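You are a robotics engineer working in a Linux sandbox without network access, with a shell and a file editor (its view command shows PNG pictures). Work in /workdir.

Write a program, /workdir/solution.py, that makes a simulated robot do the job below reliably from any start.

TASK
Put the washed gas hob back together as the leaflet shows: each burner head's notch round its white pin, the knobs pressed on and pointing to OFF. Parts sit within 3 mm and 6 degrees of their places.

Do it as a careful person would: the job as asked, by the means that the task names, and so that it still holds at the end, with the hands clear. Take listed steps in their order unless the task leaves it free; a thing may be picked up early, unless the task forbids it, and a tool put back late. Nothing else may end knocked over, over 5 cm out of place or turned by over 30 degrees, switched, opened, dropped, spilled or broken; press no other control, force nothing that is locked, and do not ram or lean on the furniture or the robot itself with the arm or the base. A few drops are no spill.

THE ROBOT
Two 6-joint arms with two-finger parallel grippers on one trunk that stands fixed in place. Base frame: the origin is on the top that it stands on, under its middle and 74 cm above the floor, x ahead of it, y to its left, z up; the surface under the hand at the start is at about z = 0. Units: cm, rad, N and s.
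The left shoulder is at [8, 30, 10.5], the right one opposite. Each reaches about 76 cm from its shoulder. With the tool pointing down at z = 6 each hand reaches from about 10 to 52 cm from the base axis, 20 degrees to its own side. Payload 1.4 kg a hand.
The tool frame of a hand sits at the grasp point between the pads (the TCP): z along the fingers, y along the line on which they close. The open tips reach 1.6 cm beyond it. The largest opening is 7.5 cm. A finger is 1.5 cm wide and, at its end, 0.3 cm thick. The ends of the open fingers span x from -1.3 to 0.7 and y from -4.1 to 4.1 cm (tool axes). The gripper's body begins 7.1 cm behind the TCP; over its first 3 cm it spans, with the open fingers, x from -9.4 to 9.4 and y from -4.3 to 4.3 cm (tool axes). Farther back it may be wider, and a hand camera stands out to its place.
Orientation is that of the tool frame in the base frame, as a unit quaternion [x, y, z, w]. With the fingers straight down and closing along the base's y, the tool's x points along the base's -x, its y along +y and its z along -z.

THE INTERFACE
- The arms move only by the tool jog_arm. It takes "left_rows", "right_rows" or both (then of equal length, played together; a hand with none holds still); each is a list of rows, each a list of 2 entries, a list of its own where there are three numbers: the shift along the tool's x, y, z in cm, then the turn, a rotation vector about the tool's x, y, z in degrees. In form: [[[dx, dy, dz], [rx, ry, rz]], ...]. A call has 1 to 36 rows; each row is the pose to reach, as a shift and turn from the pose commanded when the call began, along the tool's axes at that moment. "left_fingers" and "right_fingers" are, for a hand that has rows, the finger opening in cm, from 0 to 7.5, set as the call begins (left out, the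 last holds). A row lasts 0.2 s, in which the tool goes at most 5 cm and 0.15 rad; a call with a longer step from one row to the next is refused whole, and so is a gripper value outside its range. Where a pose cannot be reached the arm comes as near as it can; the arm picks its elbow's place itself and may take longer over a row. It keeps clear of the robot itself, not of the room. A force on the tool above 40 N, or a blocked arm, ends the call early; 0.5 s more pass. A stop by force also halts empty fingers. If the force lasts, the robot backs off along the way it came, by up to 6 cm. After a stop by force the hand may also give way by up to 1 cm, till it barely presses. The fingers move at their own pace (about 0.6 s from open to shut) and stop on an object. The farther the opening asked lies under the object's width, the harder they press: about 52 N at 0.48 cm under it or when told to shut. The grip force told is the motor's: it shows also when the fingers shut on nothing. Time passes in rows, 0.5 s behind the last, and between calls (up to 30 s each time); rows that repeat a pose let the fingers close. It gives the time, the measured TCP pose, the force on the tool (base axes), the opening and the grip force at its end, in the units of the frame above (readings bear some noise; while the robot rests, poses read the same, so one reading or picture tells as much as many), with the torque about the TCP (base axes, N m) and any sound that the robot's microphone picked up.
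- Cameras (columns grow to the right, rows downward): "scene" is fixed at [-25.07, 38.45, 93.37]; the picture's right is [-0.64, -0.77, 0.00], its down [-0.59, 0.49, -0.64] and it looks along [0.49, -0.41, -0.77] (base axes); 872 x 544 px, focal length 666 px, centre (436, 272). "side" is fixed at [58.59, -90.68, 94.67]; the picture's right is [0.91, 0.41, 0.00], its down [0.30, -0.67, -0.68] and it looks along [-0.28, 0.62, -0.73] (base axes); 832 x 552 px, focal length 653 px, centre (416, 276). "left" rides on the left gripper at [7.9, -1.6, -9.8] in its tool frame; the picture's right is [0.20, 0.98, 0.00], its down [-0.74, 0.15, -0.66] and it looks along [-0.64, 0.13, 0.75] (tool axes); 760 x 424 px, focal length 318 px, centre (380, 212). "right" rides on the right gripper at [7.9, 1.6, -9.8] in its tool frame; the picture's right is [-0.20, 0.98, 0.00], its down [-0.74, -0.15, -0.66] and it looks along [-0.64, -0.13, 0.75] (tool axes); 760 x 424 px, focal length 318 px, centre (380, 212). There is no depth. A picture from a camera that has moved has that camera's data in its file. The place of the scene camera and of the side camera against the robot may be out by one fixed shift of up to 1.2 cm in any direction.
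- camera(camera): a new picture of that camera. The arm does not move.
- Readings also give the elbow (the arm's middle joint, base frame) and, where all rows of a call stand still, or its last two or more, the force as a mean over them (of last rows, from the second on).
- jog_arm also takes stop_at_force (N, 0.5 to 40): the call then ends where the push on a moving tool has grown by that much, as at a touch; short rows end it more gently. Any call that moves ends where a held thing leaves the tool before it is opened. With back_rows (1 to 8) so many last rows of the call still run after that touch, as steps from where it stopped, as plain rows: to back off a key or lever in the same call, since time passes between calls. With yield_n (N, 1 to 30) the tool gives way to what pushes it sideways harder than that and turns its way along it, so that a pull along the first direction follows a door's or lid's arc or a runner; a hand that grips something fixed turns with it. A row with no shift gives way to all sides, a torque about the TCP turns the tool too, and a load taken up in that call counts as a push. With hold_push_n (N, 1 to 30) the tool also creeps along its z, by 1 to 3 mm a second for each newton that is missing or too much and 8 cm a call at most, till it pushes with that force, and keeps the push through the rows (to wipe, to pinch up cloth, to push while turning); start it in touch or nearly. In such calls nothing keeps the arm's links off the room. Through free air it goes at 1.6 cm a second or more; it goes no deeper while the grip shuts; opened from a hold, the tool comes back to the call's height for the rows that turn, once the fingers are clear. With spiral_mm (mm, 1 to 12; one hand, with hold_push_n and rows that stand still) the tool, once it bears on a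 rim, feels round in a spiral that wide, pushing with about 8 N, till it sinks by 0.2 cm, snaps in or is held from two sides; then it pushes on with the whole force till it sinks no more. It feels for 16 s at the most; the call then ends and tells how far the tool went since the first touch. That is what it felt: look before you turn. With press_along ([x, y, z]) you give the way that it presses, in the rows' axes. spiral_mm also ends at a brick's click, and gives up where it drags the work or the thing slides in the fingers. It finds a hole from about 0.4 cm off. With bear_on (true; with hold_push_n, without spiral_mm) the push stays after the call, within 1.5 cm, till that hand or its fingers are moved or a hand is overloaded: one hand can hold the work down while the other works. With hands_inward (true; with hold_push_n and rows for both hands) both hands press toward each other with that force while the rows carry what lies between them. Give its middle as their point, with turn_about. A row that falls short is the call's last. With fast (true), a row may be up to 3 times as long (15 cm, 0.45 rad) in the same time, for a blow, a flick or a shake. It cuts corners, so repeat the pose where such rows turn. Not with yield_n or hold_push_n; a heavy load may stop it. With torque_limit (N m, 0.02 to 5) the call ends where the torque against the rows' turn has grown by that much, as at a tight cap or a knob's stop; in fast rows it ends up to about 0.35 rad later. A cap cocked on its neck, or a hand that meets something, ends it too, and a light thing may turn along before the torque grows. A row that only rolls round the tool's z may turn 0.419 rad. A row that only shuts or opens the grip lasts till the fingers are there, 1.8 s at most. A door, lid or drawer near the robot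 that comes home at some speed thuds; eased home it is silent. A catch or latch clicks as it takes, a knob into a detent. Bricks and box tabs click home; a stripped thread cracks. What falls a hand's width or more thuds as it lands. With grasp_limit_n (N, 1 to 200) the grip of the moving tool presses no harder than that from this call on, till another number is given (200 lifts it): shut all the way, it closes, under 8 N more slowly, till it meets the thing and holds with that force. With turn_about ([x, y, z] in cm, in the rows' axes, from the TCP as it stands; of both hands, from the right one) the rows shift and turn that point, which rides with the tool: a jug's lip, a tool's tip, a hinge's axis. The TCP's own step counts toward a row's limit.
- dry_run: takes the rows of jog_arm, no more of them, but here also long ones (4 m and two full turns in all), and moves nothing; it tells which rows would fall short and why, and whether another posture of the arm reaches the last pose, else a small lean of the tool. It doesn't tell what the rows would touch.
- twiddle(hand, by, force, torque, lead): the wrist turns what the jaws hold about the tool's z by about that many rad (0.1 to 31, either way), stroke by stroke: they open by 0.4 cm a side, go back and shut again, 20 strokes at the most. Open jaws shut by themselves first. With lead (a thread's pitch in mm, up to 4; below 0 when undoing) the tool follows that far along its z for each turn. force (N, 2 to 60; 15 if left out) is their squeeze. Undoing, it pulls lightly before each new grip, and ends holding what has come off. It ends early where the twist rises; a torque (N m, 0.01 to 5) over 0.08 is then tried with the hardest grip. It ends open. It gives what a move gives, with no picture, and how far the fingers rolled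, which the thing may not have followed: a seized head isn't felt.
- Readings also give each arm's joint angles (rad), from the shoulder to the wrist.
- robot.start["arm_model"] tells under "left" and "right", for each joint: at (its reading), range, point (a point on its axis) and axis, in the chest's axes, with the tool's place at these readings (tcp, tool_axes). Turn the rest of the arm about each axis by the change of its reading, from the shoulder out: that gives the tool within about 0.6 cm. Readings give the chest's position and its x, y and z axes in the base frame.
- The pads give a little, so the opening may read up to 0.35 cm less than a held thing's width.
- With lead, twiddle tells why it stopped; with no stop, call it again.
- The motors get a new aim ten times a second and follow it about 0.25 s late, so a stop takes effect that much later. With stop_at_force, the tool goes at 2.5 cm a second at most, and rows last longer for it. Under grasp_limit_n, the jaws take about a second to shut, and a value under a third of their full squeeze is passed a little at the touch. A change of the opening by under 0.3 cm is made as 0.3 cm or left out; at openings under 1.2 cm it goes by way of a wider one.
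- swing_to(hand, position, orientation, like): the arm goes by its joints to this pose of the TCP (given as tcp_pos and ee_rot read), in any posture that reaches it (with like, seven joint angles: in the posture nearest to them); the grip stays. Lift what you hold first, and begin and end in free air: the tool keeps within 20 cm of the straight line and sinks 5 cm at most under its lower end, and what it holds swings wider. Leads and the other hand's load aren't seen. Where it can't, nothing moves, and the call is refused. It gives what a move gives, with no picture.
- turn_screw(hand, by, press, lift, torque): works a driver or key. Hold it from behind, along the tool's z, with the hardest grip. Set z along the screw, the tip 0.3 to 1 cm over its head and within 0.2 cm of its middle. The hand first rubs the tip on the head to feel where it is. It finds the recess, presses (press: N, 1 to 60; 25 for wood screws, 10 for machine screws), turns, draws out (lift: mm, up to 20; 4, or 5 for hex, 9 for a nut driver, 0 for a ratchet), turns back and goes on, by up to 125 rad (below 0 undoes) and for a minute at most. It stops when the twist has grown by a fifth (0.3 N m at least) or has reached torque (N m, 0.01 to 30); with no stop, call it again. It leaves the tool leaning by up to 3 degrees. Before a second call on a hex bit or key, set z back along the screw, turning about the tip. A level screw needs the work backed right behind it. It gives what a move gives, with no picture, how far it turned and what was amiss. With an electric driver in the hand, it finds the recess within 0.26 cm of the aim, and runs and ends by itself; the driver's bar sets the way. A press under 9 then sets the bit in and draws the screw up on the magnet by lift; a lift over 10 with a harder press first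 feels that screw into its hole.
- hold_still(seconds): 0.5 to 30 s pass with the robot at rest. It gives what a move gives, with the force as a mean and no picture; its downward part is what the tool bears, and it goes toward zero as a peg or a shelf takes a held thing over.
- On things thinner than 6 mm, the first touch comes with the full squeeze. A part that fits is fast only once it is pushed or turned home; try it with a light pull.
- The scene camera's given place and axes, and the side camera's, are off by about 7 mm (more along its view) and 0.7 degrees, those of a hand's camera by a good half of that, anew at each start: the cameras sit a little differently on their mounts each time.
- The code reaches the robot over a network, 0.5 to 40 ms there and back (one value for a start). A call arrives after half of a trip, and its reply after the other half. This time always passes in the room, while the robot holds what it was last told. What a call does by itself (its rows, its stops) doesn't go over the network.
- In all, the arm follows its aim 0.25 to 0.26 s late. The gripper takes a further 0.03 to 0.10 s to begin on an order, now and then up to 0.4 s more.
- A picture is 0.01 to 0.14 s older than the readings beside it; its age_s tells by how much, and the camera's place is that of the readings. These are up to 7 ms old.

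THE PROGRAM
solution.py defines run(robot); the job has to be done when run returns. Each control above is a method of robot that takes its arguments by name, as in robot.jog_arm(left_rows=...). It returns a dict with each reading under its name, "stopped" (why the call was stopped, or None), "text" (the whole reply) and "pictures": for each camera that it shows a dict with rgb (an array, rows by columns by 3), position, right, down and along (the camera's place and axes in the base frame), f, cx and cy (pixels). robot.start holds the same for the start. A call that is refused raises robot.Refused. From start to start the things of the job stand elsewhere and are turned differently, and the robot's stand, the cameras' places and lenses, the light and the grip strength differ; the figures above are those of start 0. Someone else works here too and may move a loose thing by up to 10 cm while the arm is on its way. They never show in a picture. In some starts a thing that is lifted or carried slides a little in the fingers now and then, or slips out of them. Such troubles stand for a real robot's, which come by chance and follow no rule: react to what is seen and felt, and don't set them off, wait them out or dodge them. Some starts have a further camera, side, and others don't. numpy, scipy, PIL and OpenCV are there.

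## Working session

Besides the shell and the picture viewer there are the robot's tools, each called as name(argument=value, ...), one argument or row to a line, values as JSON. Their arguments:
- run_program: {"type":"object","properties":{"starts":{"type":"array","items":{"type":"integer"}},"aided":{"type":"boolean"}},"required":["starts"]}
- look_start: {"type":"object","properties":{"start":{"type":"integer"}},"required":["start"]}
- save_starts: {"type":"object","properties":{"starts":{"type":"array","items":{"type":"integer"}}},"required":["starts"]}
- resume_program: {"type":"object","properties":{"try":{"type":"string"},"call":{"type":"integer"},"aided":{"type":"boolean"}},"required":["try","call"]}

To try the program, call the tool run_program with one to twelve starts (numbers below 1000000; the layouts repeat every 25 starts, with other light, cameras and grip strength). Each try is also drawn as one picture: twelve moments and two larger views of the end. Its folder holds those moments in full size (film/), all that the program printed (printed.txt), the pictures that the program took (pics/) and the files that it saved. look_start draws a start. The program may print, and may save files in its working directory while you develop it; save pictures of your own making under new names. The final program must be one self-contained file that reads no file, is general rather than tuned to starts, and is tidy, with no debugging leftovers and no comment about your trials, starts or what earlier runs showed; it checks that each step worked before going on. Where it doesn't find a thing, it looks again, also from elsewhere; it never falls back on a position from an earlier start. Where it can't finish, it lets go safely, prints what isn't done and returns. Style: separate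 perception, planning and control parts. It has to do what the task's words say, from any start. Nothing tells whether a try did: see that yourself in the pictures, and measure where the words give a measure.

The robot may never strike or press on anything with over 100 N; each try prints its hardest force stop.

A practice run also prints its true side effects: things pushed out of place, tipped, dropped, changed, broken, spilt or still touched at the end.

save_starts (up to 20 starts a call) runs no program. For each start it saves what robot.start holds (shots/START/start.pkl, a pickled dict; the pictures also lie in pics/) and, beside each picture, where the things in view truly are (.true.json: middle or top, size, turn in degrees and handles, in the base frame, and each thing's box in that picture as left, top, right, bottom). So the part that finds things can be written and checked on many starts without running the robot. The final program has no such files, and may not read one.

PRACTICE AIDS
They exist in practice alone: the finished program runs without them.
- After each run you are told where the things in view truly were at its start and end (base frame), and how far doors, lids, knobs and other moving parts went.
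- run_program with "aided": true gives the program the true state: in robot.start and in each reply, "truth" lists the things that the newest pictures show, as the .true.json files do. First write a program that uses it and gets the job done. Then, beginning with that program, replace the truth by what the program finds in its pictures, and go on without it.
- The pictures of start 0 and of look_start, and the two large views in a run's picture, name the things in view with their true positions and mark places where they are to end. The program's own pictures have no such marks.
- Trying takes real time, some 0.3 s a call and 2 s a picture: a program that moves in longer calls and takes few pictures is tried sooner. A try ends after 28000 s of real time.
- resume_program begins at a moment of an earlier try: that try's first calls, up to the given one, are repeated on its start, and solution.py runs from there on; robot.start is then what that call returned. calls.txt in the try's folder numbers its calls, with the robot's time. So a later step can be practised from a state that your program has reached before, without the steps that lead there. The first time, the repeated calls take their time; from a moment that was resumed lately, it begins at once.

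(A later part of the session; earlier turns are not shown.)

```bash
cd /workdir/dev; mkdir -p bak/v6; cp p*_*.py bak/v6/; W=190 ./tr 024_start41 'serve|pick|MISHAP|put down|RECOVER|LET GO|held vs|NO PATH|CONF' 1 1000 | awk '/pan support/{f=1} f' | head -75 | sed 's/^\[[0-9]* /[/' | cut -c1-135
```

```text
[c324 p92 t581] === serve the large burner's pan support rss 271 cpu 145
[c329 p95 t585] pick right cost 14.3 lean 60 at [ 6.01 -0.36  6.11] open 2.8
[c342 p99 t605]   held vs plan (0.11 2.24 -0.15 | 0.1 0.7 -23.8) width 0.76
[c342 p99 t605] put down 4 [[ 38. -51.]]
[c344 p99 t610] RECOVER right pan support w 0.0 at [ 36.47 -49.17  15.45]
[c347 p100 t612] === serve the large burner's pan support rss 271 cpu 149
[c353 p102 t618] pick right cost 1.5 lean 25 at [ 3.36 -0.    6.33] open 2.8
[c363 p105 t629]   held vs plan (0.13 0.00 0.00 | -0.1 -0.2 -0.1) width 0.78
[c407 p120 t746] CONFIRMED the large burner's pan support (-0.00 -0.01 0.00 | 0.0 -0.0 -0.2)
[c407 p120 t746] === serve the large burner's pan support rss 347 cpu 203
[c415 p123 t762] pick left cost 0.8 lean 10 at [3.22 0.   6.27] open 2.8
[c428 p127 t780]   held vs plan (0.31 0.01 -0.20 | -0.1 -3.5 -0.1) width 0.78
[c428 p127 t780] put down 4 [[20. 33.]]
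[c428 p127 t780] NO PATH left [ 0.62 -0.49  0.68  1.27  0.11 -0.94]
[c428 p127 t780] NO PATH left [-0.22 -0.59  0.72  1.36 -0.11  1.36]
[c428 p127 t780] MISHAP in put_down the pan support can't be put there as it is held
[c428 p127 t780] RECOVER left pan support w 0.78 at [-11.16  20.44   9.98]
[c430 p129 t780] put down 91 [[23. 39.]]
[c440 p130 t811] === serve the large burner's pan support rss 347 cpu 219
[c445 p133 t814] pick left cost 0.8 lean 10 at [3.22 0.   6.27] open 2.8
[c455 p136 t830]   held vs plan (0.14 -0.01 0.10 | -0.2 -0.4 0.0) width 0.78
[c455 p136 t830] put down 4 [[20. 33.]]
[c455 p136 t830] NO PATH left [ 0.56 -0.53  0.69  1.26  0.16 -0.99]
[c455 p136 t830] NO PATH left [-0.13 -0.6   0.72  1.36 -0.16  1.45]
[c455 p136 t830] MISHAP in put_down the pan support can't be put there as it is held
[c455 p136 t830] RECOVER left pan support w 0.78 at [-8.01 17.95  9.89]
[c457 p138 t830] put down 91 [[23. 39.]]
[c467 p139 t858] === serve the large burner's pan support rss 347 cpu 232
[c472 p142 t860] pick left cost 1.2 lean 0 at [3.13 0.   6.17] open 2.8
[c485 p146 t879]   held vs plan (-0.02 -0.00 0.03 | 0.1 -0.2 -0.0) width 0.78
[c485 p146 t879] put down 4 [[20. 33.]]
[c485 p146 t879] NO PATH left [ 0.33 -0.56  0.73  1.35  0.01 -1.23]
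[c485 p146 t879] NO PATH left [ 0.15 -0.59  0.74  1.36  0.    1.73]
[c485 p146 t879] MISHAP in put_down the pan support can't be put there as it is held
[c485 p146 t879] RECOVER left pan support w 0.78 at [-9.56 24.07  9.97]
[c487 p148 t879] put down 91 [[23. 39.]]
[c497 p149 t903] === serve the large burner's pan support rss 347 cpu 242
[c502 p152 t905] pick left cost 2.8 lean 10 at [3.32 0.   6.24] open 2.8
[c515 p156 t925]   held vs plan (0.06 -0.01 0.01 | -0.3 0.1 -0.1) width 0.78
[c515 p156 t925] put down 4 [[20. 33.]]
[c515 p156 t925] NO PATH left [-0.55 -0.48  0.73  1.35  0.15  1.03]
[c515 p156 t925] MISHAP in put_down the pan support can't be put there as it is held
[c515 p156 t925] RECOVER left pan support w 0.78 at [-12.45  20.62   9.91]
[c517 p158 t925] put down 91 [[23. 39.]]
[c527 p159 t948] === serve the large burner's pan support rss 347 cpu 252
[c532 p162 t951] pick left cost 3.0 lean 25 at [5.04 0.   6.33] open 2.8
[c545 p166 t970]   held vs plan (0.05 0.00 0.07 | -0.2 -0.8 -0.0) width 0.78
[c545 p166 t970] put down 4 [[20. 33.]]
[c557 p167 t1008] === serve the large burner's pan support rss 347 cpu 262
[c562 p170 t1010] pick right cost 3.8 lean 55 at [ 4.   -0.    6.17] open 2.8
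[c575 p173 t1030]   held vs plan (0.04 0.01 0.07 | -0.1 -0.2 -0.1) width 0.78
[c575 p173 t1030] put down 4 [[ 38. -51.]]
[c575 p173 t1030] NO PATH right [-0.59 -0.3   0.87  0.09  0.09 -0.13]
[c575 p173 t1030] MISHAP in put_down the pan support can't be put there as it is held
[c575 p173 t1030] RECOVER right pan support w 0.78 at [20.03 29.03  8.81]
[c578 p175 t1033] put down 91 [[ 38. -51.]]
[c578 p175 t1033] NO PATH right [-0.44  0.08  0.53  0.06 -0.18  0.06]
[c578 p175 t1033] NO PATH right [-0.6   0.08  0.53  0.06  0.23 -0.23]
[c578 p175 t1033] NO PATH right [-0.38 -0.19  0.79  0.06  0.05 -0.11]
[c578 p175 t1033] NO PATH right [-0.49 -0.29  0.86  0.1  -0.14  0.03]
[c578 p175 t1033] NO PATH right [-0.7  -0.28  0.85  0.12  0.32 -0.3 ]
[c578 p175 t1033] NO PATH right [-0.56 -0.12  0.71  0.15  0.48 -0.43]
[c578 p175 t1033] NO PATH right [-0.73  0.18  0.39  0.24  0.61 -0.56]
[c578 p175 t1033] NO PATH right [-0.87 -0.13  0.69  0.31  0.7  -0.68]
[c578 p175 t1033] NO PATH right [-0.69  0.06  0.49  0.44  0.81 -0.85]
[c578 p175 t1033] MISHAP in put_down the pan support can't be put there as it is held
[c578 p175 t1033] RECOVER right pan support w 0.78 at [19.99 29.04 13.53]
[c581 p177 t1050] put down 91 [[ 38. -51.]]
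[c581 p177 t1050] NO PATH right [-0.44  0.08  0.53  0.06 -0.18  0.06]
[c581 p177 t1050] NO PATH right [-0.6   0.08  0.53  0.06  0.23 -0.23]
[c581 p177 t1050] NO PATH right [-0.38 -0.19  0.79  0.06  0.05 -0.11]
[c581 p177 t1050] NO PATH right [-0.49 -0.29  0.86  0.1  -0.14  0.03]
[c581 p177 t1050] NO PATH right [-0.7  -0.28  0.85  0.12  0.32 -0.3 ]
[c581 p177 t1050] NO PATH right [-0.56 -0.12  0.71  0.15  0.48 -0.43]
[c581 p177 t1050] NO PATH right [-0.73  0.18  0.39  0.24  0.61 -0.56]
```

```bash
cd /workdir/dev; W=230 ./tr 024_start26 . 1 1000 | grep -B4 -A1 "MISHAP in watch" | sed 's/^\[[0-9]* /[/' | cut -c1-200 | head -24; echo; W=230 ./tr 024_start29 . 1 1000 | grep -B4 -A1 "MISHAP in watch" | sed 's/^\[[0-9]* /[/' | cut -c1-200 | head -16
```

```text
[c367 p103 t675] CONFIRMED the large burner's pan support (0.06 -0.03 -0.00 | -0.0 0.0 -0.1)
[c367 p103 t675] === serve the large burner's pan support rss 324 cpu 178
[c372 p104 t688]     hob None
[c372 p104 t688] comb right kkn(18,-18)0.81 kkn(63,-42)0.57 kkn(23,-29)0.77 lhe(61,1)0.56
[c372 p104 t688] MISHAP in watch the pan support isn't where it was
[c0 p0 t0] PRINT Trying again: the pan support isn't where it was.
--
[c375 p105 t693]     hob None
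[c375 p105 t693] comb right kkn(18,-18)0.81 kkn(63,-42)0.57 kkn(23,-29)0.77 lhe(61,1)0.56 psu(39,-69)0.72
[c378 p106 t696]     hob None
[c378 p106 t696] comb right kkn(18,-18)0.81 kkn(63,-42)0.57 kkn(23,-29)0.77 lhe(61,1)0.56
[c378 p106 t696] MISHAP in watch the pan support isn't where it was
[c0 p0 t0] PRINT Trying again: the pan support isn't where it was.
--
[c381 p107 t701]     hob None
[c381 p107 t701] comb right kkn(18,-18)0.81 kkn(63,-42)0.57 kkn(23,-29)0.77 lhe(61,1)0.56 psu(39,-69)0.69
[c384 p108 t705]     hob None
[c384 p108 t705] comb right kkn(18,-18)0.81 kkn(63,-42)0.57 kkn(23,-29)0.77 lhe(61,1)0.56
[c384 p108 t705] MISHAP in watch the pan support isn't where it was
[c0 p0 t0] PRINT Trying again: the pan support isn't where it was.

[c323 p93 t568] CONFIRMED the large burner's pan support (-0.03 -0.07 -0.00 | -0.0 -0.0 0.1)
[c323 p93 t568] === serve the large burner's pan support rss 249 cpu 137
[c326 p94 t574]     hob None
[c326 p94 t574] comb left kkn(15,75)0.76 kkn(15,26)0.78 psu(31,86)0.85
[c326 p94 t574] MISHAP in watch the pan support isn't where it was
[c0 p0 t0] PRINT Trying again: the pan support isn't where it was.
[c326 p94 t574] RECOVER left None w 7.5 at [28.99 83.35  9.41]
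[c327 p94 t579] === serve the large burner's pan support rss 249 cpu 141
[c330 p95 t581]     hob None
[c330 p95 t581] comb left kkn(15,75)0.76 kkn(15,26)0.78
[c330 p95 t581] MISHAP in watch the pan support isn't where it was
[c0 p0 t0] PRINT Trying again: the pan support isn't where it was.
```

```bash
cd /workdir/dev; ls; wc -l p*_*.py; ls /workdir | head -50
```

```text
an1.py
an2.py
an3.py
an4.py
bak
build.py
bundle.py
c1.py
c1b.py
c2.py
cases.pkl
d1.py
d2.py
d3.py
dbg.py
dims.pkl
dims2.pkl
dims2a.pkl
dv.py
e1.py
ed.py
ex1.py
ex2.py
ex3.py
ex4.py
f1.py
finger.pkl
g1.py
g10.py
g2.py
g3.py
g4.py
g5.py
g6.py
g7.py
g8.py
g9.py
gf.py
gm.py
h1.py
h2.py
hobs.pkl
k1.py
k2.py
k3.py
k4.py
k5.py
k6.py
k7.py
kin.py
lib.py
m1.py
m2.py
mont.py
only.py
ov.py
p1_geom.py
p2_models.py
p3_fit.py
p4_kin.py
p5_map.py
p6_scene.py
p7_plan.py
p8_control.py
p9_job.py
py
replay.py
rv.py
s1.py
s10.py
s11.py
s12.py
s13.py
s14.py
s15.py
s16.py
s17.py
s18.py
s19.py
s2.py
s20.py
s21.py
s22.py
s23.py
s24.py
s25.py
s26.py
s27.py
s28.py
s29.py
s3.py
s30.py
s31.py
s32.py
s33.py
s34.py
s35.py
s4.py
s5.py
s6.py
s7.py
s8.py
s9.py
sc.pkl
sc.py
sc2.py
skew.py
sm
snap.py
t1.py
tl2.py
topple.py
tr
v1.py
w1.py
x1.py
x2.py
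x3.py
   236 p1_geom.py
   194 p2_models.py
   221 p3_fit.py
   158 p4_kin.py
   332 p5_map.py
   291 p6_scene.py
   432 p7_plan.py
   174 p8_control.py
   502 p9_job.py
  2540 total
dev
pics
runs
shots
solution.py
start0
tl.py
```

```bash
cd /workdir/dev; cat p7_plan.py
```

```text
# ======================================================================================
# Planning: clearances, paths, grasps and places to look from
# ======================================================================================

TALLEST = 6.3


def finger_spheres(opening):
    """Spheres (x, y, z, radius) in the tool's frame that outline both fingers, and what their backs sweep as they shut."""
    levels, points, r = np.array(FINGER_LEVELS[::-1]), [], 0.13
    for k, z in enumerate((FINGER_TIP - r, 0.2, -1.4, -3.3, -5.3, -0.6, -2.35, -4.3)):
        back, front, outer = (np.interp(z, levels[:, 0], levels[:, column]) for column in (1, 2, 4))
        outer += opening / 2 - r
        points += [(x, outer, z) for x in np.linspace(back + r, front - r, 3 if k < 5 else 1)]
        points += [(back + r, y, z) for y in np.arange(outer - 1, max(opening / 2 - 1, 0), -1) if z < -1]
    return np.array([(x, sign * y, z, r) for x, y, z in points for sign in (1, -1)])


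def load_spheres(kind, held):
    """Spheres in the tool's frame that outline a held part."""
    a = np.linspace(0, 2 * np.pi, 16, endpoint=False)
    low = {"head": HEAD_BOTTOM, "cap": CAP_BOTTOM}.get(kind.family, 0)
    rings = ((kind.radius, low), (kind.radius, kind.height), (kind.radius / 2, 0))
    points = np.concatenate([np.c_[r * np.cos(a), r * np.sin(a), 0 * a + z] for r, z in rings])
    return np.c_[apply(held, points), np.zeros(len(points))]


class Planner:
    """Plans for one arm among obstacles, each a shape with its pose."""

    PALM_SPHERES = np.array([(x, y, -9.4, 3.0) for x in (-7, -2) for y in (-3.5, 0, 3.5)]
                            + [(8.5, 1.2, -10.8, 3.1), (8.5, -1.2, -10.8, 3.1), (4, 0, -13, 2.4)])
    MARGIN = 2.0

    def __init__(self, arm, obstacles, opening=7.5, load=None):
        self.arm, self.obstacles, self.opening = arm, obstacles, opening
        self.load = np.zeros((0, 4)) if load is None else load_spheres(*load)
        self.spheres = np.r_[finger_spheres(opening), self.PALM_SPHERES, self.load]

    def distance(self, points):
        """From each point to the nearest obstacle or the table."""
        return np.min([points[..., 2]] + [shape.distance(T, points) for shape, T in self.obstacles], axis=0)

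    def clearances(self, q):
        """How far the arm and its load stay from the obstacles, from the table and from the robot itself."""
        links, radii = link_spheres(self.arm.links(q))
        points = np.concatenate([carried(self.arm.tool(q), self.spheres), links], -2)
        radii = np.r_[self.spheres[:, 3], radii]
        return ((self.distance(points) - radii).min(-1), (points[..., 2] - radii).min(-1),
                self.arm.leeway(q, self.opening, self.load))

    def rate(self, T, least=0.12):
        """What it costs to hold the tool at these poses: more the tighter it gets, and inf if it can't be done."""
        q, stretch = self.arm.solve(T)
        room = self.arm.room(q)
        able = (stretch > 0.7) & (room > 0.06)
        cost = np.full(able.shape, np.inf)
        if able.any():
            clear, height, own = self.clearances(q[able])
            clear = np.where(clear < height - 1e-6, clear, np.maximum(clear, 3))
            soft = 2 * np.exp(-clear / 0.6) + 3 * np.exp(-np.maximum(clear, 0) / 0.2)
            soft += 6 * np.exp(-own / 0.8) + 2 * np.exp(-room[able] / 0.1)
            soft += 3 * np.exp(-stretch[able] / 2.5) + 0.05 * np.square(q[able][:, 4:]).sum(1)
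            cost[able] = np.where((clear > least) & (height > 0.05) & (own > 0), soft, np.inf)
        return cost

    def _vias(self, start, goal):
        """Postures to pass through, each with what it costs: raised ones, and dearer ones strewn round both ends."""
        vias = []
        for like, out, up in itertools.product((start, goal, (start + goal) / 2), range(12, 37, 6), range(21, 38, 4)):
            shoulder, elbow, stretch = self.arm.bend(out, up)
            pitch = like[1:4].sum() - shoulder - elbow
            kept = min(pitch, self.arm.high[3] - 0.1)
            if stretch > 2:
                vias.append([like[0], shoulder, elbow, kept, *like[4:], 0.02 * up + 2 * (pitch - kept)])
        strewn = np.random.default_rng(0).normal((0, -0.15, -0.1, 0, 0, 0), (0.15, 0.2, 0.2, 0.25, 0.2, 0.3), (40, 6))
        vias = np.r_[vias, np.c_[np.r_[start + strewn, goal + strewn], np.ones(80)]]
        vias = vias[(self.arm.room(vias[:, :6]) > 0.05) & (vias[:, 2] > -1.1)]
        return vias[:, :6], vias[:, 6]

    def path(self, start, goal):
        """Postures to pass through in straight joint moves, or None. It keeps low, yet above whatever may lie about."""
        ends = np.array([start, goal])
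        tips, (clear, height, own) = self.arm.tool(ends)[:, :3, 3], self.clearances(ends)

        def allowed(q):
            offsets = self.arm.tool(q)[:, None, :3, 3] - tips
            away, aside = norm(offsets), np.maximum(norm(offsets[..., :2]) - 3, 0)
            needs = (np.minimum(self.MARGIN, (clear - 0.2 + 0.15 * away).min(1)),
                     np.minimum(TALLEST + 1, (height - 0.5 + 0.35 * aside).min(1)),
                     np.minimum(1.2, (own - 0.3 + 0.1 * away).min(1)))
            return np.all(np.greater_equal(self.clearances(q), needs), axis=0)

        @functools.cache
        def free(i, j):
            return allowed(np.linspace(nodes[i], nodes[j], int(np.abs(nodes[j] - nodes[i]).max() / 0.035) + 2)).all()

        vias, tolls = self._vias(start, goal)
        usable = allowed(vias)
        nodes = np.r_[ends, vias[usable]]
        costs = norm((nodes[:, None] - nodes) * (1, 1, 1, 0.4, 0.3, 0.2)) + np.r_[0.1, 0.1, tolls[usable]]
        for _ in range(600):
            route, before = [1], dijkstra(costs, indices=0, return_predecessors=True)[1]
            if before[1] < 0:
                break
            while route[0]:
                route.insert(0, before[route[0]])
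            blocked = [leg for leg in zip(route, route[1:]) if not free(*leg)]
            if not blocked:
                return nodes[route[1:]]
            costs[tuple(zip(*blocked))] = np.inf
        return None

    def lookouts(self):
        """Postures from which the hand's camera overlooks the table."""
        grid = itertools.product(range(-135, 136, 15), (17, 23, 30, 37, 45), (12, 17, 24), (-15, 0, 15, 30), range(-90, 91, 45))
        azimuth, out, z, lean, aside = np.array(list(grid), float).T
        at = self.arm.base + np.c_[out * np.cos(rad(azimuth)), out * np.sin(rad(azimuth)), z]
        q, stretch = self.arm.solve(poses(at, tool_axes(rad(azimuth + aside), rad(lean))))
        q = q[(stretch > 3) & (self.arm.room(q) > 0.12)]
        clear, height, own = self.clearances(q)
        return q[(clear > 3.5) & (height > TALLEST + 3) & (own > 2)]


def prospect(cameras, points):
    """How well each of these hand camera poses shows each point, from 0 to 1, fingers allowed for."""
    sight = points - cameras[:, None, :3, 3]
    right, down, along = np.moveaxis(sight @ cameras[:, :3, :3], -1, 0)
    framed = (np.abs(right) < along) & (down > -0.58 * along) & (down < 0.55 * along)
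    framed &= (down < 0.03 * along) | (np.abs(right) > 0.6 * along)
    return framed * np.clip((-sight[..., 2] / norm(sight) - 0.35) / 0.3, 0, 1) * np.minimum(1, 30 / norm(sight))


class Hold:
    """A way to hold a part: the tool's pose in the part's frame, and what speaks against it.

    The fingers shut across `heading` on the upright line through `at`, and reach down to the height `tip`.
    If they come `askew` to that, the part swings into line as they shut.
    """

    def __init__(self, at, heading, lean, tip, width, opening, cost, seats=True, askew=0.0):
        axes = tool_axes(heading + askew, rad(lean))
        self.heading, self.swing, self.away = heading, flat(*at, 0, askew) @ flat(-at[0], -at[1]), UP
        corners = np.array([(x, 0, FINGER_TIP) for x in FINGER_LEVELS[0][1:3]]) @ axes.T
        contact = axes @ (0.07 + 0.35 * np.clip(lean / 20, -1, 1), 0, FINGER_TIP)
        self.tool = pose((at[0] - contact[0], at[1] - contact[1], tip - corners[:, 2].min()), axes)
        self.width, self.opening, self.cost = width, opening, cost + ((lean - 5) / 28) ** 2
        self.seating_cost = (max(0, lean - 25) / 10) ** 2 if seats else np.inf


def holds(kind):
    """All ways to hold a kind of part. The dearer ones open less, or take it higher, for where there is little room."""
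    leans, family, R = range(-30, 41, 5), kind.family, kind.radius
    if family == "ring":
        return [Hold((0, side * (R - 0.12)), 0, lean, 0.55, 0.24, 2.2, 0) for side in (1, -1) for lean in leans]
    if family == "cap":
        return [Hold((0, 0), 0, lean, 0.62, 2 * R, min(7.5, 2 * R + gap), cost)
                for gap, cost in ((2, 0), (0.9, 1.5)) for lean in leans]
    if family == "head":
        return [Hold((0, 0), rad(180 + aside + back), lean, tip, 2 * R, min(7.5, 2 * R + gap),
                     cost + (aside / 70) ** 2 + back / 180)
                for gap, tip, cost in ((2, 1.35, 0), (0.9, 1.75, 2)) for aside in range(-56, 57, 8) for back in (0, 180)
                for lean in leans]
    if family == "knob":
        ways = ((0, 1.7, 3.1, 0), (0, 2.0, 2.1, 1.5), (0.7, 2.0, 2.1, 3), (-0.7, 2.0, 2.1, 3))
        return ([Hold((along, 0), heading, lean, tip, 1.1, opening, cost)
                 for along, tip, opening, cost in ways for heading in (0, np.pi) for lean in leans]
                + [Hold((0, 0), rad(heading), lean, 0.4, 3.45, 5.2, 3, False) for heading in range(0, 360, 15) for lean in leans])
    return [Hold((out, 0), rad(back), lean, 4.9, 0.73, 2.8, (out - 3.2) / 2 + abs(askew) / 4 + (back == 0) / 4,
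                 not askew, rad(askew))
            for out in (3.2, 5.2) for back in (0, 180) for askew in (0, -12, 12, -24, 24) for lean in range(-25, 61, 5)]


def symmetries(kind):
    """The turns about its axis that leave a part as it is."""
    return poses(np.zeros(3), turns(2, np.arange(0, 2 * np.pi - 1e-6, kind.period or rad(10))))


HOLDS = {kind: holds(kind) for kind in KINDS}


def rate_holds(arm, obstacles, kind, T, rise, chosen=None):
    """For each hold of a part at T: the least cost of it there and `rise` above, and the part's pose that gives it."""
    options, frames = HOLDS[kind], T @ symmetries(kind)
    chosen = np.ones(len(options), bool) if chosen is None else chosen
    costs = np.full((len(options), len(frames)), np.inf)
    for opening in {hold.opening for hold in options}:
        rows = np.flatnonzero(chosen & [hold.opening == opening for hold in options])
        if len(rows):
            planner = Planner(arm, obstacles, opening)
            tools = frames @ np.array([options[i].tool for i in rows])[:, None]
            raised = poses(tools[..., :3, 3] + rise * T[:3, 2], tools[..., :3, :3])
            costs[rows] = planner.rate(tools) + planner.rate(raised)
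    return costs.min(1), frames[costs.argmin(1)]


class Seat:
    """A part's place on the hob. `under` is the seat of a part that it may drag round as it goes on."""

    # For each family: the heights it is carried to and lined up at, that of the rim it has to pass, the one under
    # which it is in, and the degrees it is canted by on the way in (below 0 if it goes round the rim, not into it).
    ENTRIES = {"ring": (4.4, 1.1, 0.44, 0.25, -3), "head": (2.8, 1.7, 1.17, 0.3, 6), "cap": (2.4, 1.15, 0.66, 0.42, 6),
               "support": (6.3, 2.4, 1.73, 0.5, -2.5), "knob": (2.8, 1.5, 1.0, 0.45, 0)}

    def __init__(self, name, kind, at, z=0.0, yaw=0.0, under=None):
        self.name, self.kind, self.pose, self.under = name, kind, flat(*at, z, rad(yaw)), under
        self.high, self.low, self.rim, self.entered, self.cant = self.ENTRIES[kind.family]

    def fits(self, off):
        """Whether a part that is off its place by this pose sits right. All but a support are centred by their seat."""
        return (norm(off[:2, 3]) < (0.22 if self.kind is SUPPORT else 0.3) and -0.35 < off[2, 3] < 0.22
                and tilt_of(off) < rad(2.4 if self.kind.radius > 5 else 4.5) and abs(yaw_of(off)) < rad(4))

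    def settled(self, off):
        """Where in its seat a part most likely lies that is seen to be off it by this pose."""
        return flat(*off[:2, 3] * (0.8 if self.kind is SUPPORT else 0.3), 0, yaw_of(off))

    def way_in(self, heading):
        """Poses, from the seat, that work a part in though it is a few millimetres off.

        It comes down canted and to one side, so that its lower edge dips past the rim. It is drawn across till
        that edge meets the wall, which centres it, and is then righted.
        """
        along = turn((0, 0, heading))[:, 0]
        stages = ((-0.3, self.low, 1), (-0.3, self.rim - 0.1, 1), (0.55, self.rim - 0.3, 1), (0.3, 0.1, 0.3), (0, -0.15, 0))
        return np.array([pose(aside * along + z * UP, turn(np.cross(UP, along) * rad(self.cant) * share))
                         for aside, z, share in stages])


HEAD_SEATS = {size: Seat(f"the {size} burner head", HEADS[size], at, CUP_TOP - HEAD_BOTTOM, 180) for size, at in BURNERS.items()}
STEPS = [[Seat(f"the {size} burner's spill ring", RING, at) for size, at in BURNERS.items()],
         *([seat] for seat in HEAD_SEATS.values()),
         *([Seat(f"the {size} burner cap", CAPS[size], at, 3.07, under=HEAD_SEATS[size])] for size, at in BURNERS.items()),
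         [Seat(f"the {size} burner's pan support", SUPPORT, at, yaw=45) for size, at in BURNERS.items()],
         [Seat(f"the {side} knob", KNOB, at, 0.27) for side, at in zip(("left", "right"), SPINDLES)]]
PICK_RISE = 4.0


def parked(hand):
    """The posture in which an arm waits, drawn in and turned outwards."""
    return np.array([rad(40) * np.sign(hand.nominal.base[1]), -0.7, 0.62, 1.35, 0, 0])


def obstacles(scene, hand, without=None):
    """What a hand has to keep clear of while the other arm waits."""
    waiting = [(scene.arm(other).body(parked(other)), np.eye(4)) for other in scene.hands.values() if other is not hand]
    return scene.things(without) + waiting + [(STANDS, scene.hob.pose), (WALL, scene.hob.pose), (MAST, np.eye(4))]


def planner_for(scene, hand, opening=None, without=None):
    load = (hand.load, hand.held) if hand.load else None
    return Planner(scene.arm(hand), obstacles(scene, hand, without), hand.opening if opening is None else opening, load)


def outlooks(scene, hand):
    """Postures from which a hand overlooks the table, and its camera's poses there."""
    arm = scene.arm(hand)
    postures = Planner(arm, obstacles(scene, hand) + [(BACKDROP, scene.hob.pose)]).lookouts()
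    return postures, arm.tool(postures) @ hand.mount


def exposure(scene, camera, part):
    """The share of a part's rim that nothing known hides from a camera."""
    a = np.linspace(0, 2 * np.pi, 12, endpoint=False)
    rays = apply(part.pose, np.c_[np.cos(a), np.sin(a), 0 * a] * part.kind.radius + 0.3 * UP) - camera[:3, 3]
    return np.all([shape.entry(T, camera[:3, 3], rays) > 1 for shape, T in scene.things(part, False)], axis=0).mean()


def close_looks(scene, part, busy):
    """Hands and postures to look at a part from close by, the best first. `busy` is the hand last in use."""
    grid = itertools.product(rad(range(0, 360, 20)), rad(range(-20, 51, 10)), (0, 3.5, 7, 11, 15), (9, 11.5, 15))
    heading, lean, short, z = np.array(list(grid)).T
    middle, options = part.pose[:3, 3], []
    rim = middle + turns(2, rad(range(0, 360, 60)))[:, 0] * (part.kind.radius + 1)
    tools = poses(middle + np.c_[-short * np.cos(heading), -short * np.sin(heading), z], tool_axes(heading, lean))
    for hand in scene.hands.values():
        planner, cameras = planner_for(scene, hand, 7.5), tools @ hand.mount
        postures, worth = planner.arm.solve(tools)[0], prospect(cameras, np.r_[rim, [middle] * 3]).mean(1)
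        costs = planner.rate(tools, least=1.5) + (hand is not busy) + 0.15 * norm(postures - hand.q)
        costs += np.where(worth > 0.3, 6 * (1 - worth) + 0.3 * norm(cameras[:, :3, 3] - middle), np.inf)
        options += [(costs[i] + 6 * (1 - exposure(scene, cameras[i], part)), hand, postures[i])
                    for i in np.argsort(costs)[:25] if np.isfinite(costs[i])]
    return [option[1:] for option in sorted(options, key=lambda option: option[0])]


class Grasp:
    """A plan to take a part that lies at `origin` with a hold, and to bring it to `goal`."""

    def __init__(self, hand, hold, origin, goal, cost):
        self.hand, self.hold, self.origin, self.goal, self.cost = hand, hold, origin, goal, cost


def failure_costs(hand, tools, failed):
    """For each column of tool poses, a cost for being like those that have failed before."""
    unlike = [np.square((tools - T)[..., :3, :] * (2, 2, 2, 0.3)).sum((2, 3)) for other, T in failed if other is hand]
    return 3 * sum((np.exp(-each).sum(0) for each in unlike), np.zeros(tools.shape[1]))


class Ratings:
    """What all holds of a part cost for a hand, with the part at one place."""

    def __init__(self, scene, hand, part, T, rise, chosen=None):
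        self.hand, self.holds = hand, HOLDS[part.kind]
        self.costs, self.frames = rate_holds(scene.arm(hand), obstacles(scene, hand, part), part.kind, T, rise, chosen)
        self.able = np.isfinite(self.costs)

    @classmethod
    def at_seat(cls, scene, hand, part, seat, chosen=None):
        ratings = cls(scene, hand, part, scene.hob.pose @ seat.pose, seat.high, chosen)
        ratings.costs += [hold.seating_cost for hold in ratings.holds]
        ratings.able = np.isfinite(ratings.costs)
        return ratings

    def least(self):
        return self.costs.min()

    def best(self, count):
        """Marks the cheapest holds."""
        costs = self.costs + [hold.cost for hold in self.holds]
        return self.able & (costs <= np.sort(costs)[:count][-1])

    def towards(self, there, failed=()):
        """The best grasp from here to there."""
        costs = self.costs + there.costs + [hold.cost for hold in self.holds]
        tools = np.array([self.frames, there.frames]) @ np.array([hold.tool for hold in self.holds])
        costs += failure_costs(self.hand, tools, failed)
        i = costs.argmin()
        return Grasp(self.hand, self.holds[i], self.frames[i], there.frames[i], costs[i])


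def plan_direct(scene, part, seats, busy, failed):
    """The best grasp that brings a part straight to one of the seats, and that seat."""
    options = []
    for hand in scene.hands.values():
        here = Ratings(scene, hand, part, part.pose, PICK_RISE)
        for seat in seats:
            options.append((here.towards(Ratings.at_seat(scene, hand, part, seat, here.able), failed), seat))
    return min(options, key=lambda option: option[0].cost + 0.4 * (option[0].hand is not busy))


def plan_twist(scene, seat, busy, failed):
    """The best grasp of a part that is to stay in its seat."""
    ratings = [Ratings.at_seat(scene, hand, Thing(Estimate(), seat.kind), seat) for hand in scene.hands.values()]
    return min((each.towards(each, failed) for each in ratings), key=lambda grasp: grasp.cost + (grasp.hand is not busy))


def free_spots(scene, kind, hands, near, without=None, margin=2.5):
    """Bare spots on the table that these hands reach at ease, the best first."""
    spots = np.array(list(itertools.product(np.arange(14, 50, 3.0), np.arange(-60, 61, 3.0), [0.5])))
    spots = spots[scene.on_table(spots)]
    room = np.min([shape.distance(T, spots) for shape, T in obstacles(scene, hands[0], without)], axis=0) - kind.radius
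    strain = np.mean([np.square((norm(spots - hand.nominal.base) - 31) / 7) for hand in hands], axis=0)
    x, y, _ = apply(inv(scene.hob.pose), spots).T
    room = np.min([room, x - TABLE_FRONT - kind.radius, TABLE_SIDE - np.abs(y) - kind.radius], axis=0)
    rank = np.where(room > margin, strain + 6 / np.maximum(room, 1) + norm(spots - near) / 30, np.inf)
    while np.isfinite(rank.min()):
        spot, bare = spots[rank.argmin()], scene.is_bare(spots[rank.argmin()], kind.radius + 1.5)
        rank[norm(spots - spot) < (7 if bare else 1)] = np.inf
        if bare:
            yield spot


def plan_relays(scene, part, seats, failed):
    """Grasps that bring a part to a spot on the table from which it can go to a seat, each with the cost of both legs."""
    kind, hands = part.kind, list(scene.hands.values())
    first = min((Ratings(scene, hand, part, part.pose, PICK_RISE) for hand in hands), key=Ratings.least)
    lasts = [min((Ratings.at_seat(scene, hand, part, seat) for seat in seats), key=Ratings.least) for hand in hands]
    for last in sorted(lasts, key=lambda each: each.least() + (each.hand is not first.hand)):
        spots = free_spots(scene, kind, [first.hand, last.hand], part.pose[:3, 3], part)
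        for spot in itertools.islice(spots, 8 if first.able.any() and last.able.any() else 0):
            options = []
            for yaw in np.arange(0, kind.period or 1e-3, rad(30)):
                T = flat(*spot[:2], 0, yaw)
                there = first.towards(Ratings(scene, first.hand, part, T, PICK_RISE, first.best(60)), failed)
                onward = Ratings(scene, last.hand, part, T, PICK_RISE, last.best(60)).towards(last)
                options.append((there, there.cost + onward.cost))
            grasp, cost = min(options, key=lambda option: option[1])
            if np.isfinite(cost):
                yield grasp, cost


def toppled_holds(part):
    """Ways to hold a toppled part round its waist, with the fingers shutting along a level line."""
    kind, T = part.kind, part.pose
    (x, y, z), width = apply(T, kind.waist), 2 * kind.radius - 0.05
    across = np.arctan2(T[1, 2], T[0, 2]) + rad(range(0, 360, 20 if tilt_of(T) > rad(165) else 180))
    for heading, lean in itertools.product(across, range(-45, 46, 5)):
        hold = Hold((x, y), heading, lean, max(0.17, z - 0.9), width, min(7.5, width + 2), 0)
        hold.tool, hold.away, hold.cost = inv(T) @ hold.tool, T[2, :3], (lean / 28) ** 2
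        yield hold


def turnings(kind, hold, spheres):
    """The poses over the table to which a held part can be turned by leaning the hand, each with its cost."""
    for lean in range(-70, 71, 5):
        T = kind.lying(tool_axes(hold.heading, rad(lean)) @ hold.tool[:3, :3].T)
        fall = max(0.15, 0.5 - (carried(T @ hold.tool, spheres)[:, 2] - spheres[:, 3]).min())
        tilt = np.degrees(tilt_of(T))
        yield hold.cost + tilt / 6 + 8 * (tilt > 80) + 1.5 * fall + (lean / 40) ** 2, shifted(T, fall * UP)


def plan_righting(scene, part, hand, failed):
    """The best grasp that turns a toppled part as far upright as the hand can, and lets it go low over a bare spot.

    Where it may well fall back, it is left to face so that the next try gets farther.
    """
    kind, options, best = part.kind, list(toppled_holds(part)), Grasp(hand, None, None, None, np.inf)
    planner = Planner(scene.arm(hand), obstacles(scene, hand, part), options[0].opening)
    spots = list(itertools.islice(free_spots(scene, kind, [hand], part.pose[:3, 3], part, 4), 3))
    frames = np.array([flat(*spot[:2], 0, rad(yaw)) for spot in spots for yaw in range(0, 360, 15)])
    tools, ways = np.array([hold.tool for hold in options]), [list(turnings(kind, hold, planner.spheres)) for hold in options]

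    def rate(T):
        return planner.rate(T) + planner.rate(poses(T[..., :3, 3] + PICK_RISE * UP, T[..., :3, :3]))

    takes = rate(part.pose @ tools) + failure_costs(hand, part.pose @ tools[None], failed)
    if not spots or np.isinf(takes.min()):
        return best
    again = rate(frames[:, None] @ kind.lying(part.pose[:3, :3]) @ tools) + [min(way[0] for way in each) for each in ways]
    choices = [(take + cost, hold, T) for take, hold, each in zip(takes, options, ways) for cost, T in each]
    for cost, hold, T in sorted(choices, key=lambda choice: choice[0])[:150]:
        if cost < best.cost:
            total = cost + rate(frames @ T @ hold.tool) + (again.min(1) if tilt_of(T) > rad(45) else 0)
            if total.min() < best.cost:
                best = Grasp(hand, hold, part.pose, frames[total.argmin()] @ T, total.min())
    return best


def like(period, T, planned):
    """The pose T of a part, turned about its axis by whole periods (by anything if 0) to be nearest the planned one."""
    extra = yaw_of(inv(planned) @ T)
    return T @ flat(0, 0, 0, (wrap(extra, period) if period else 0) - extra)
```

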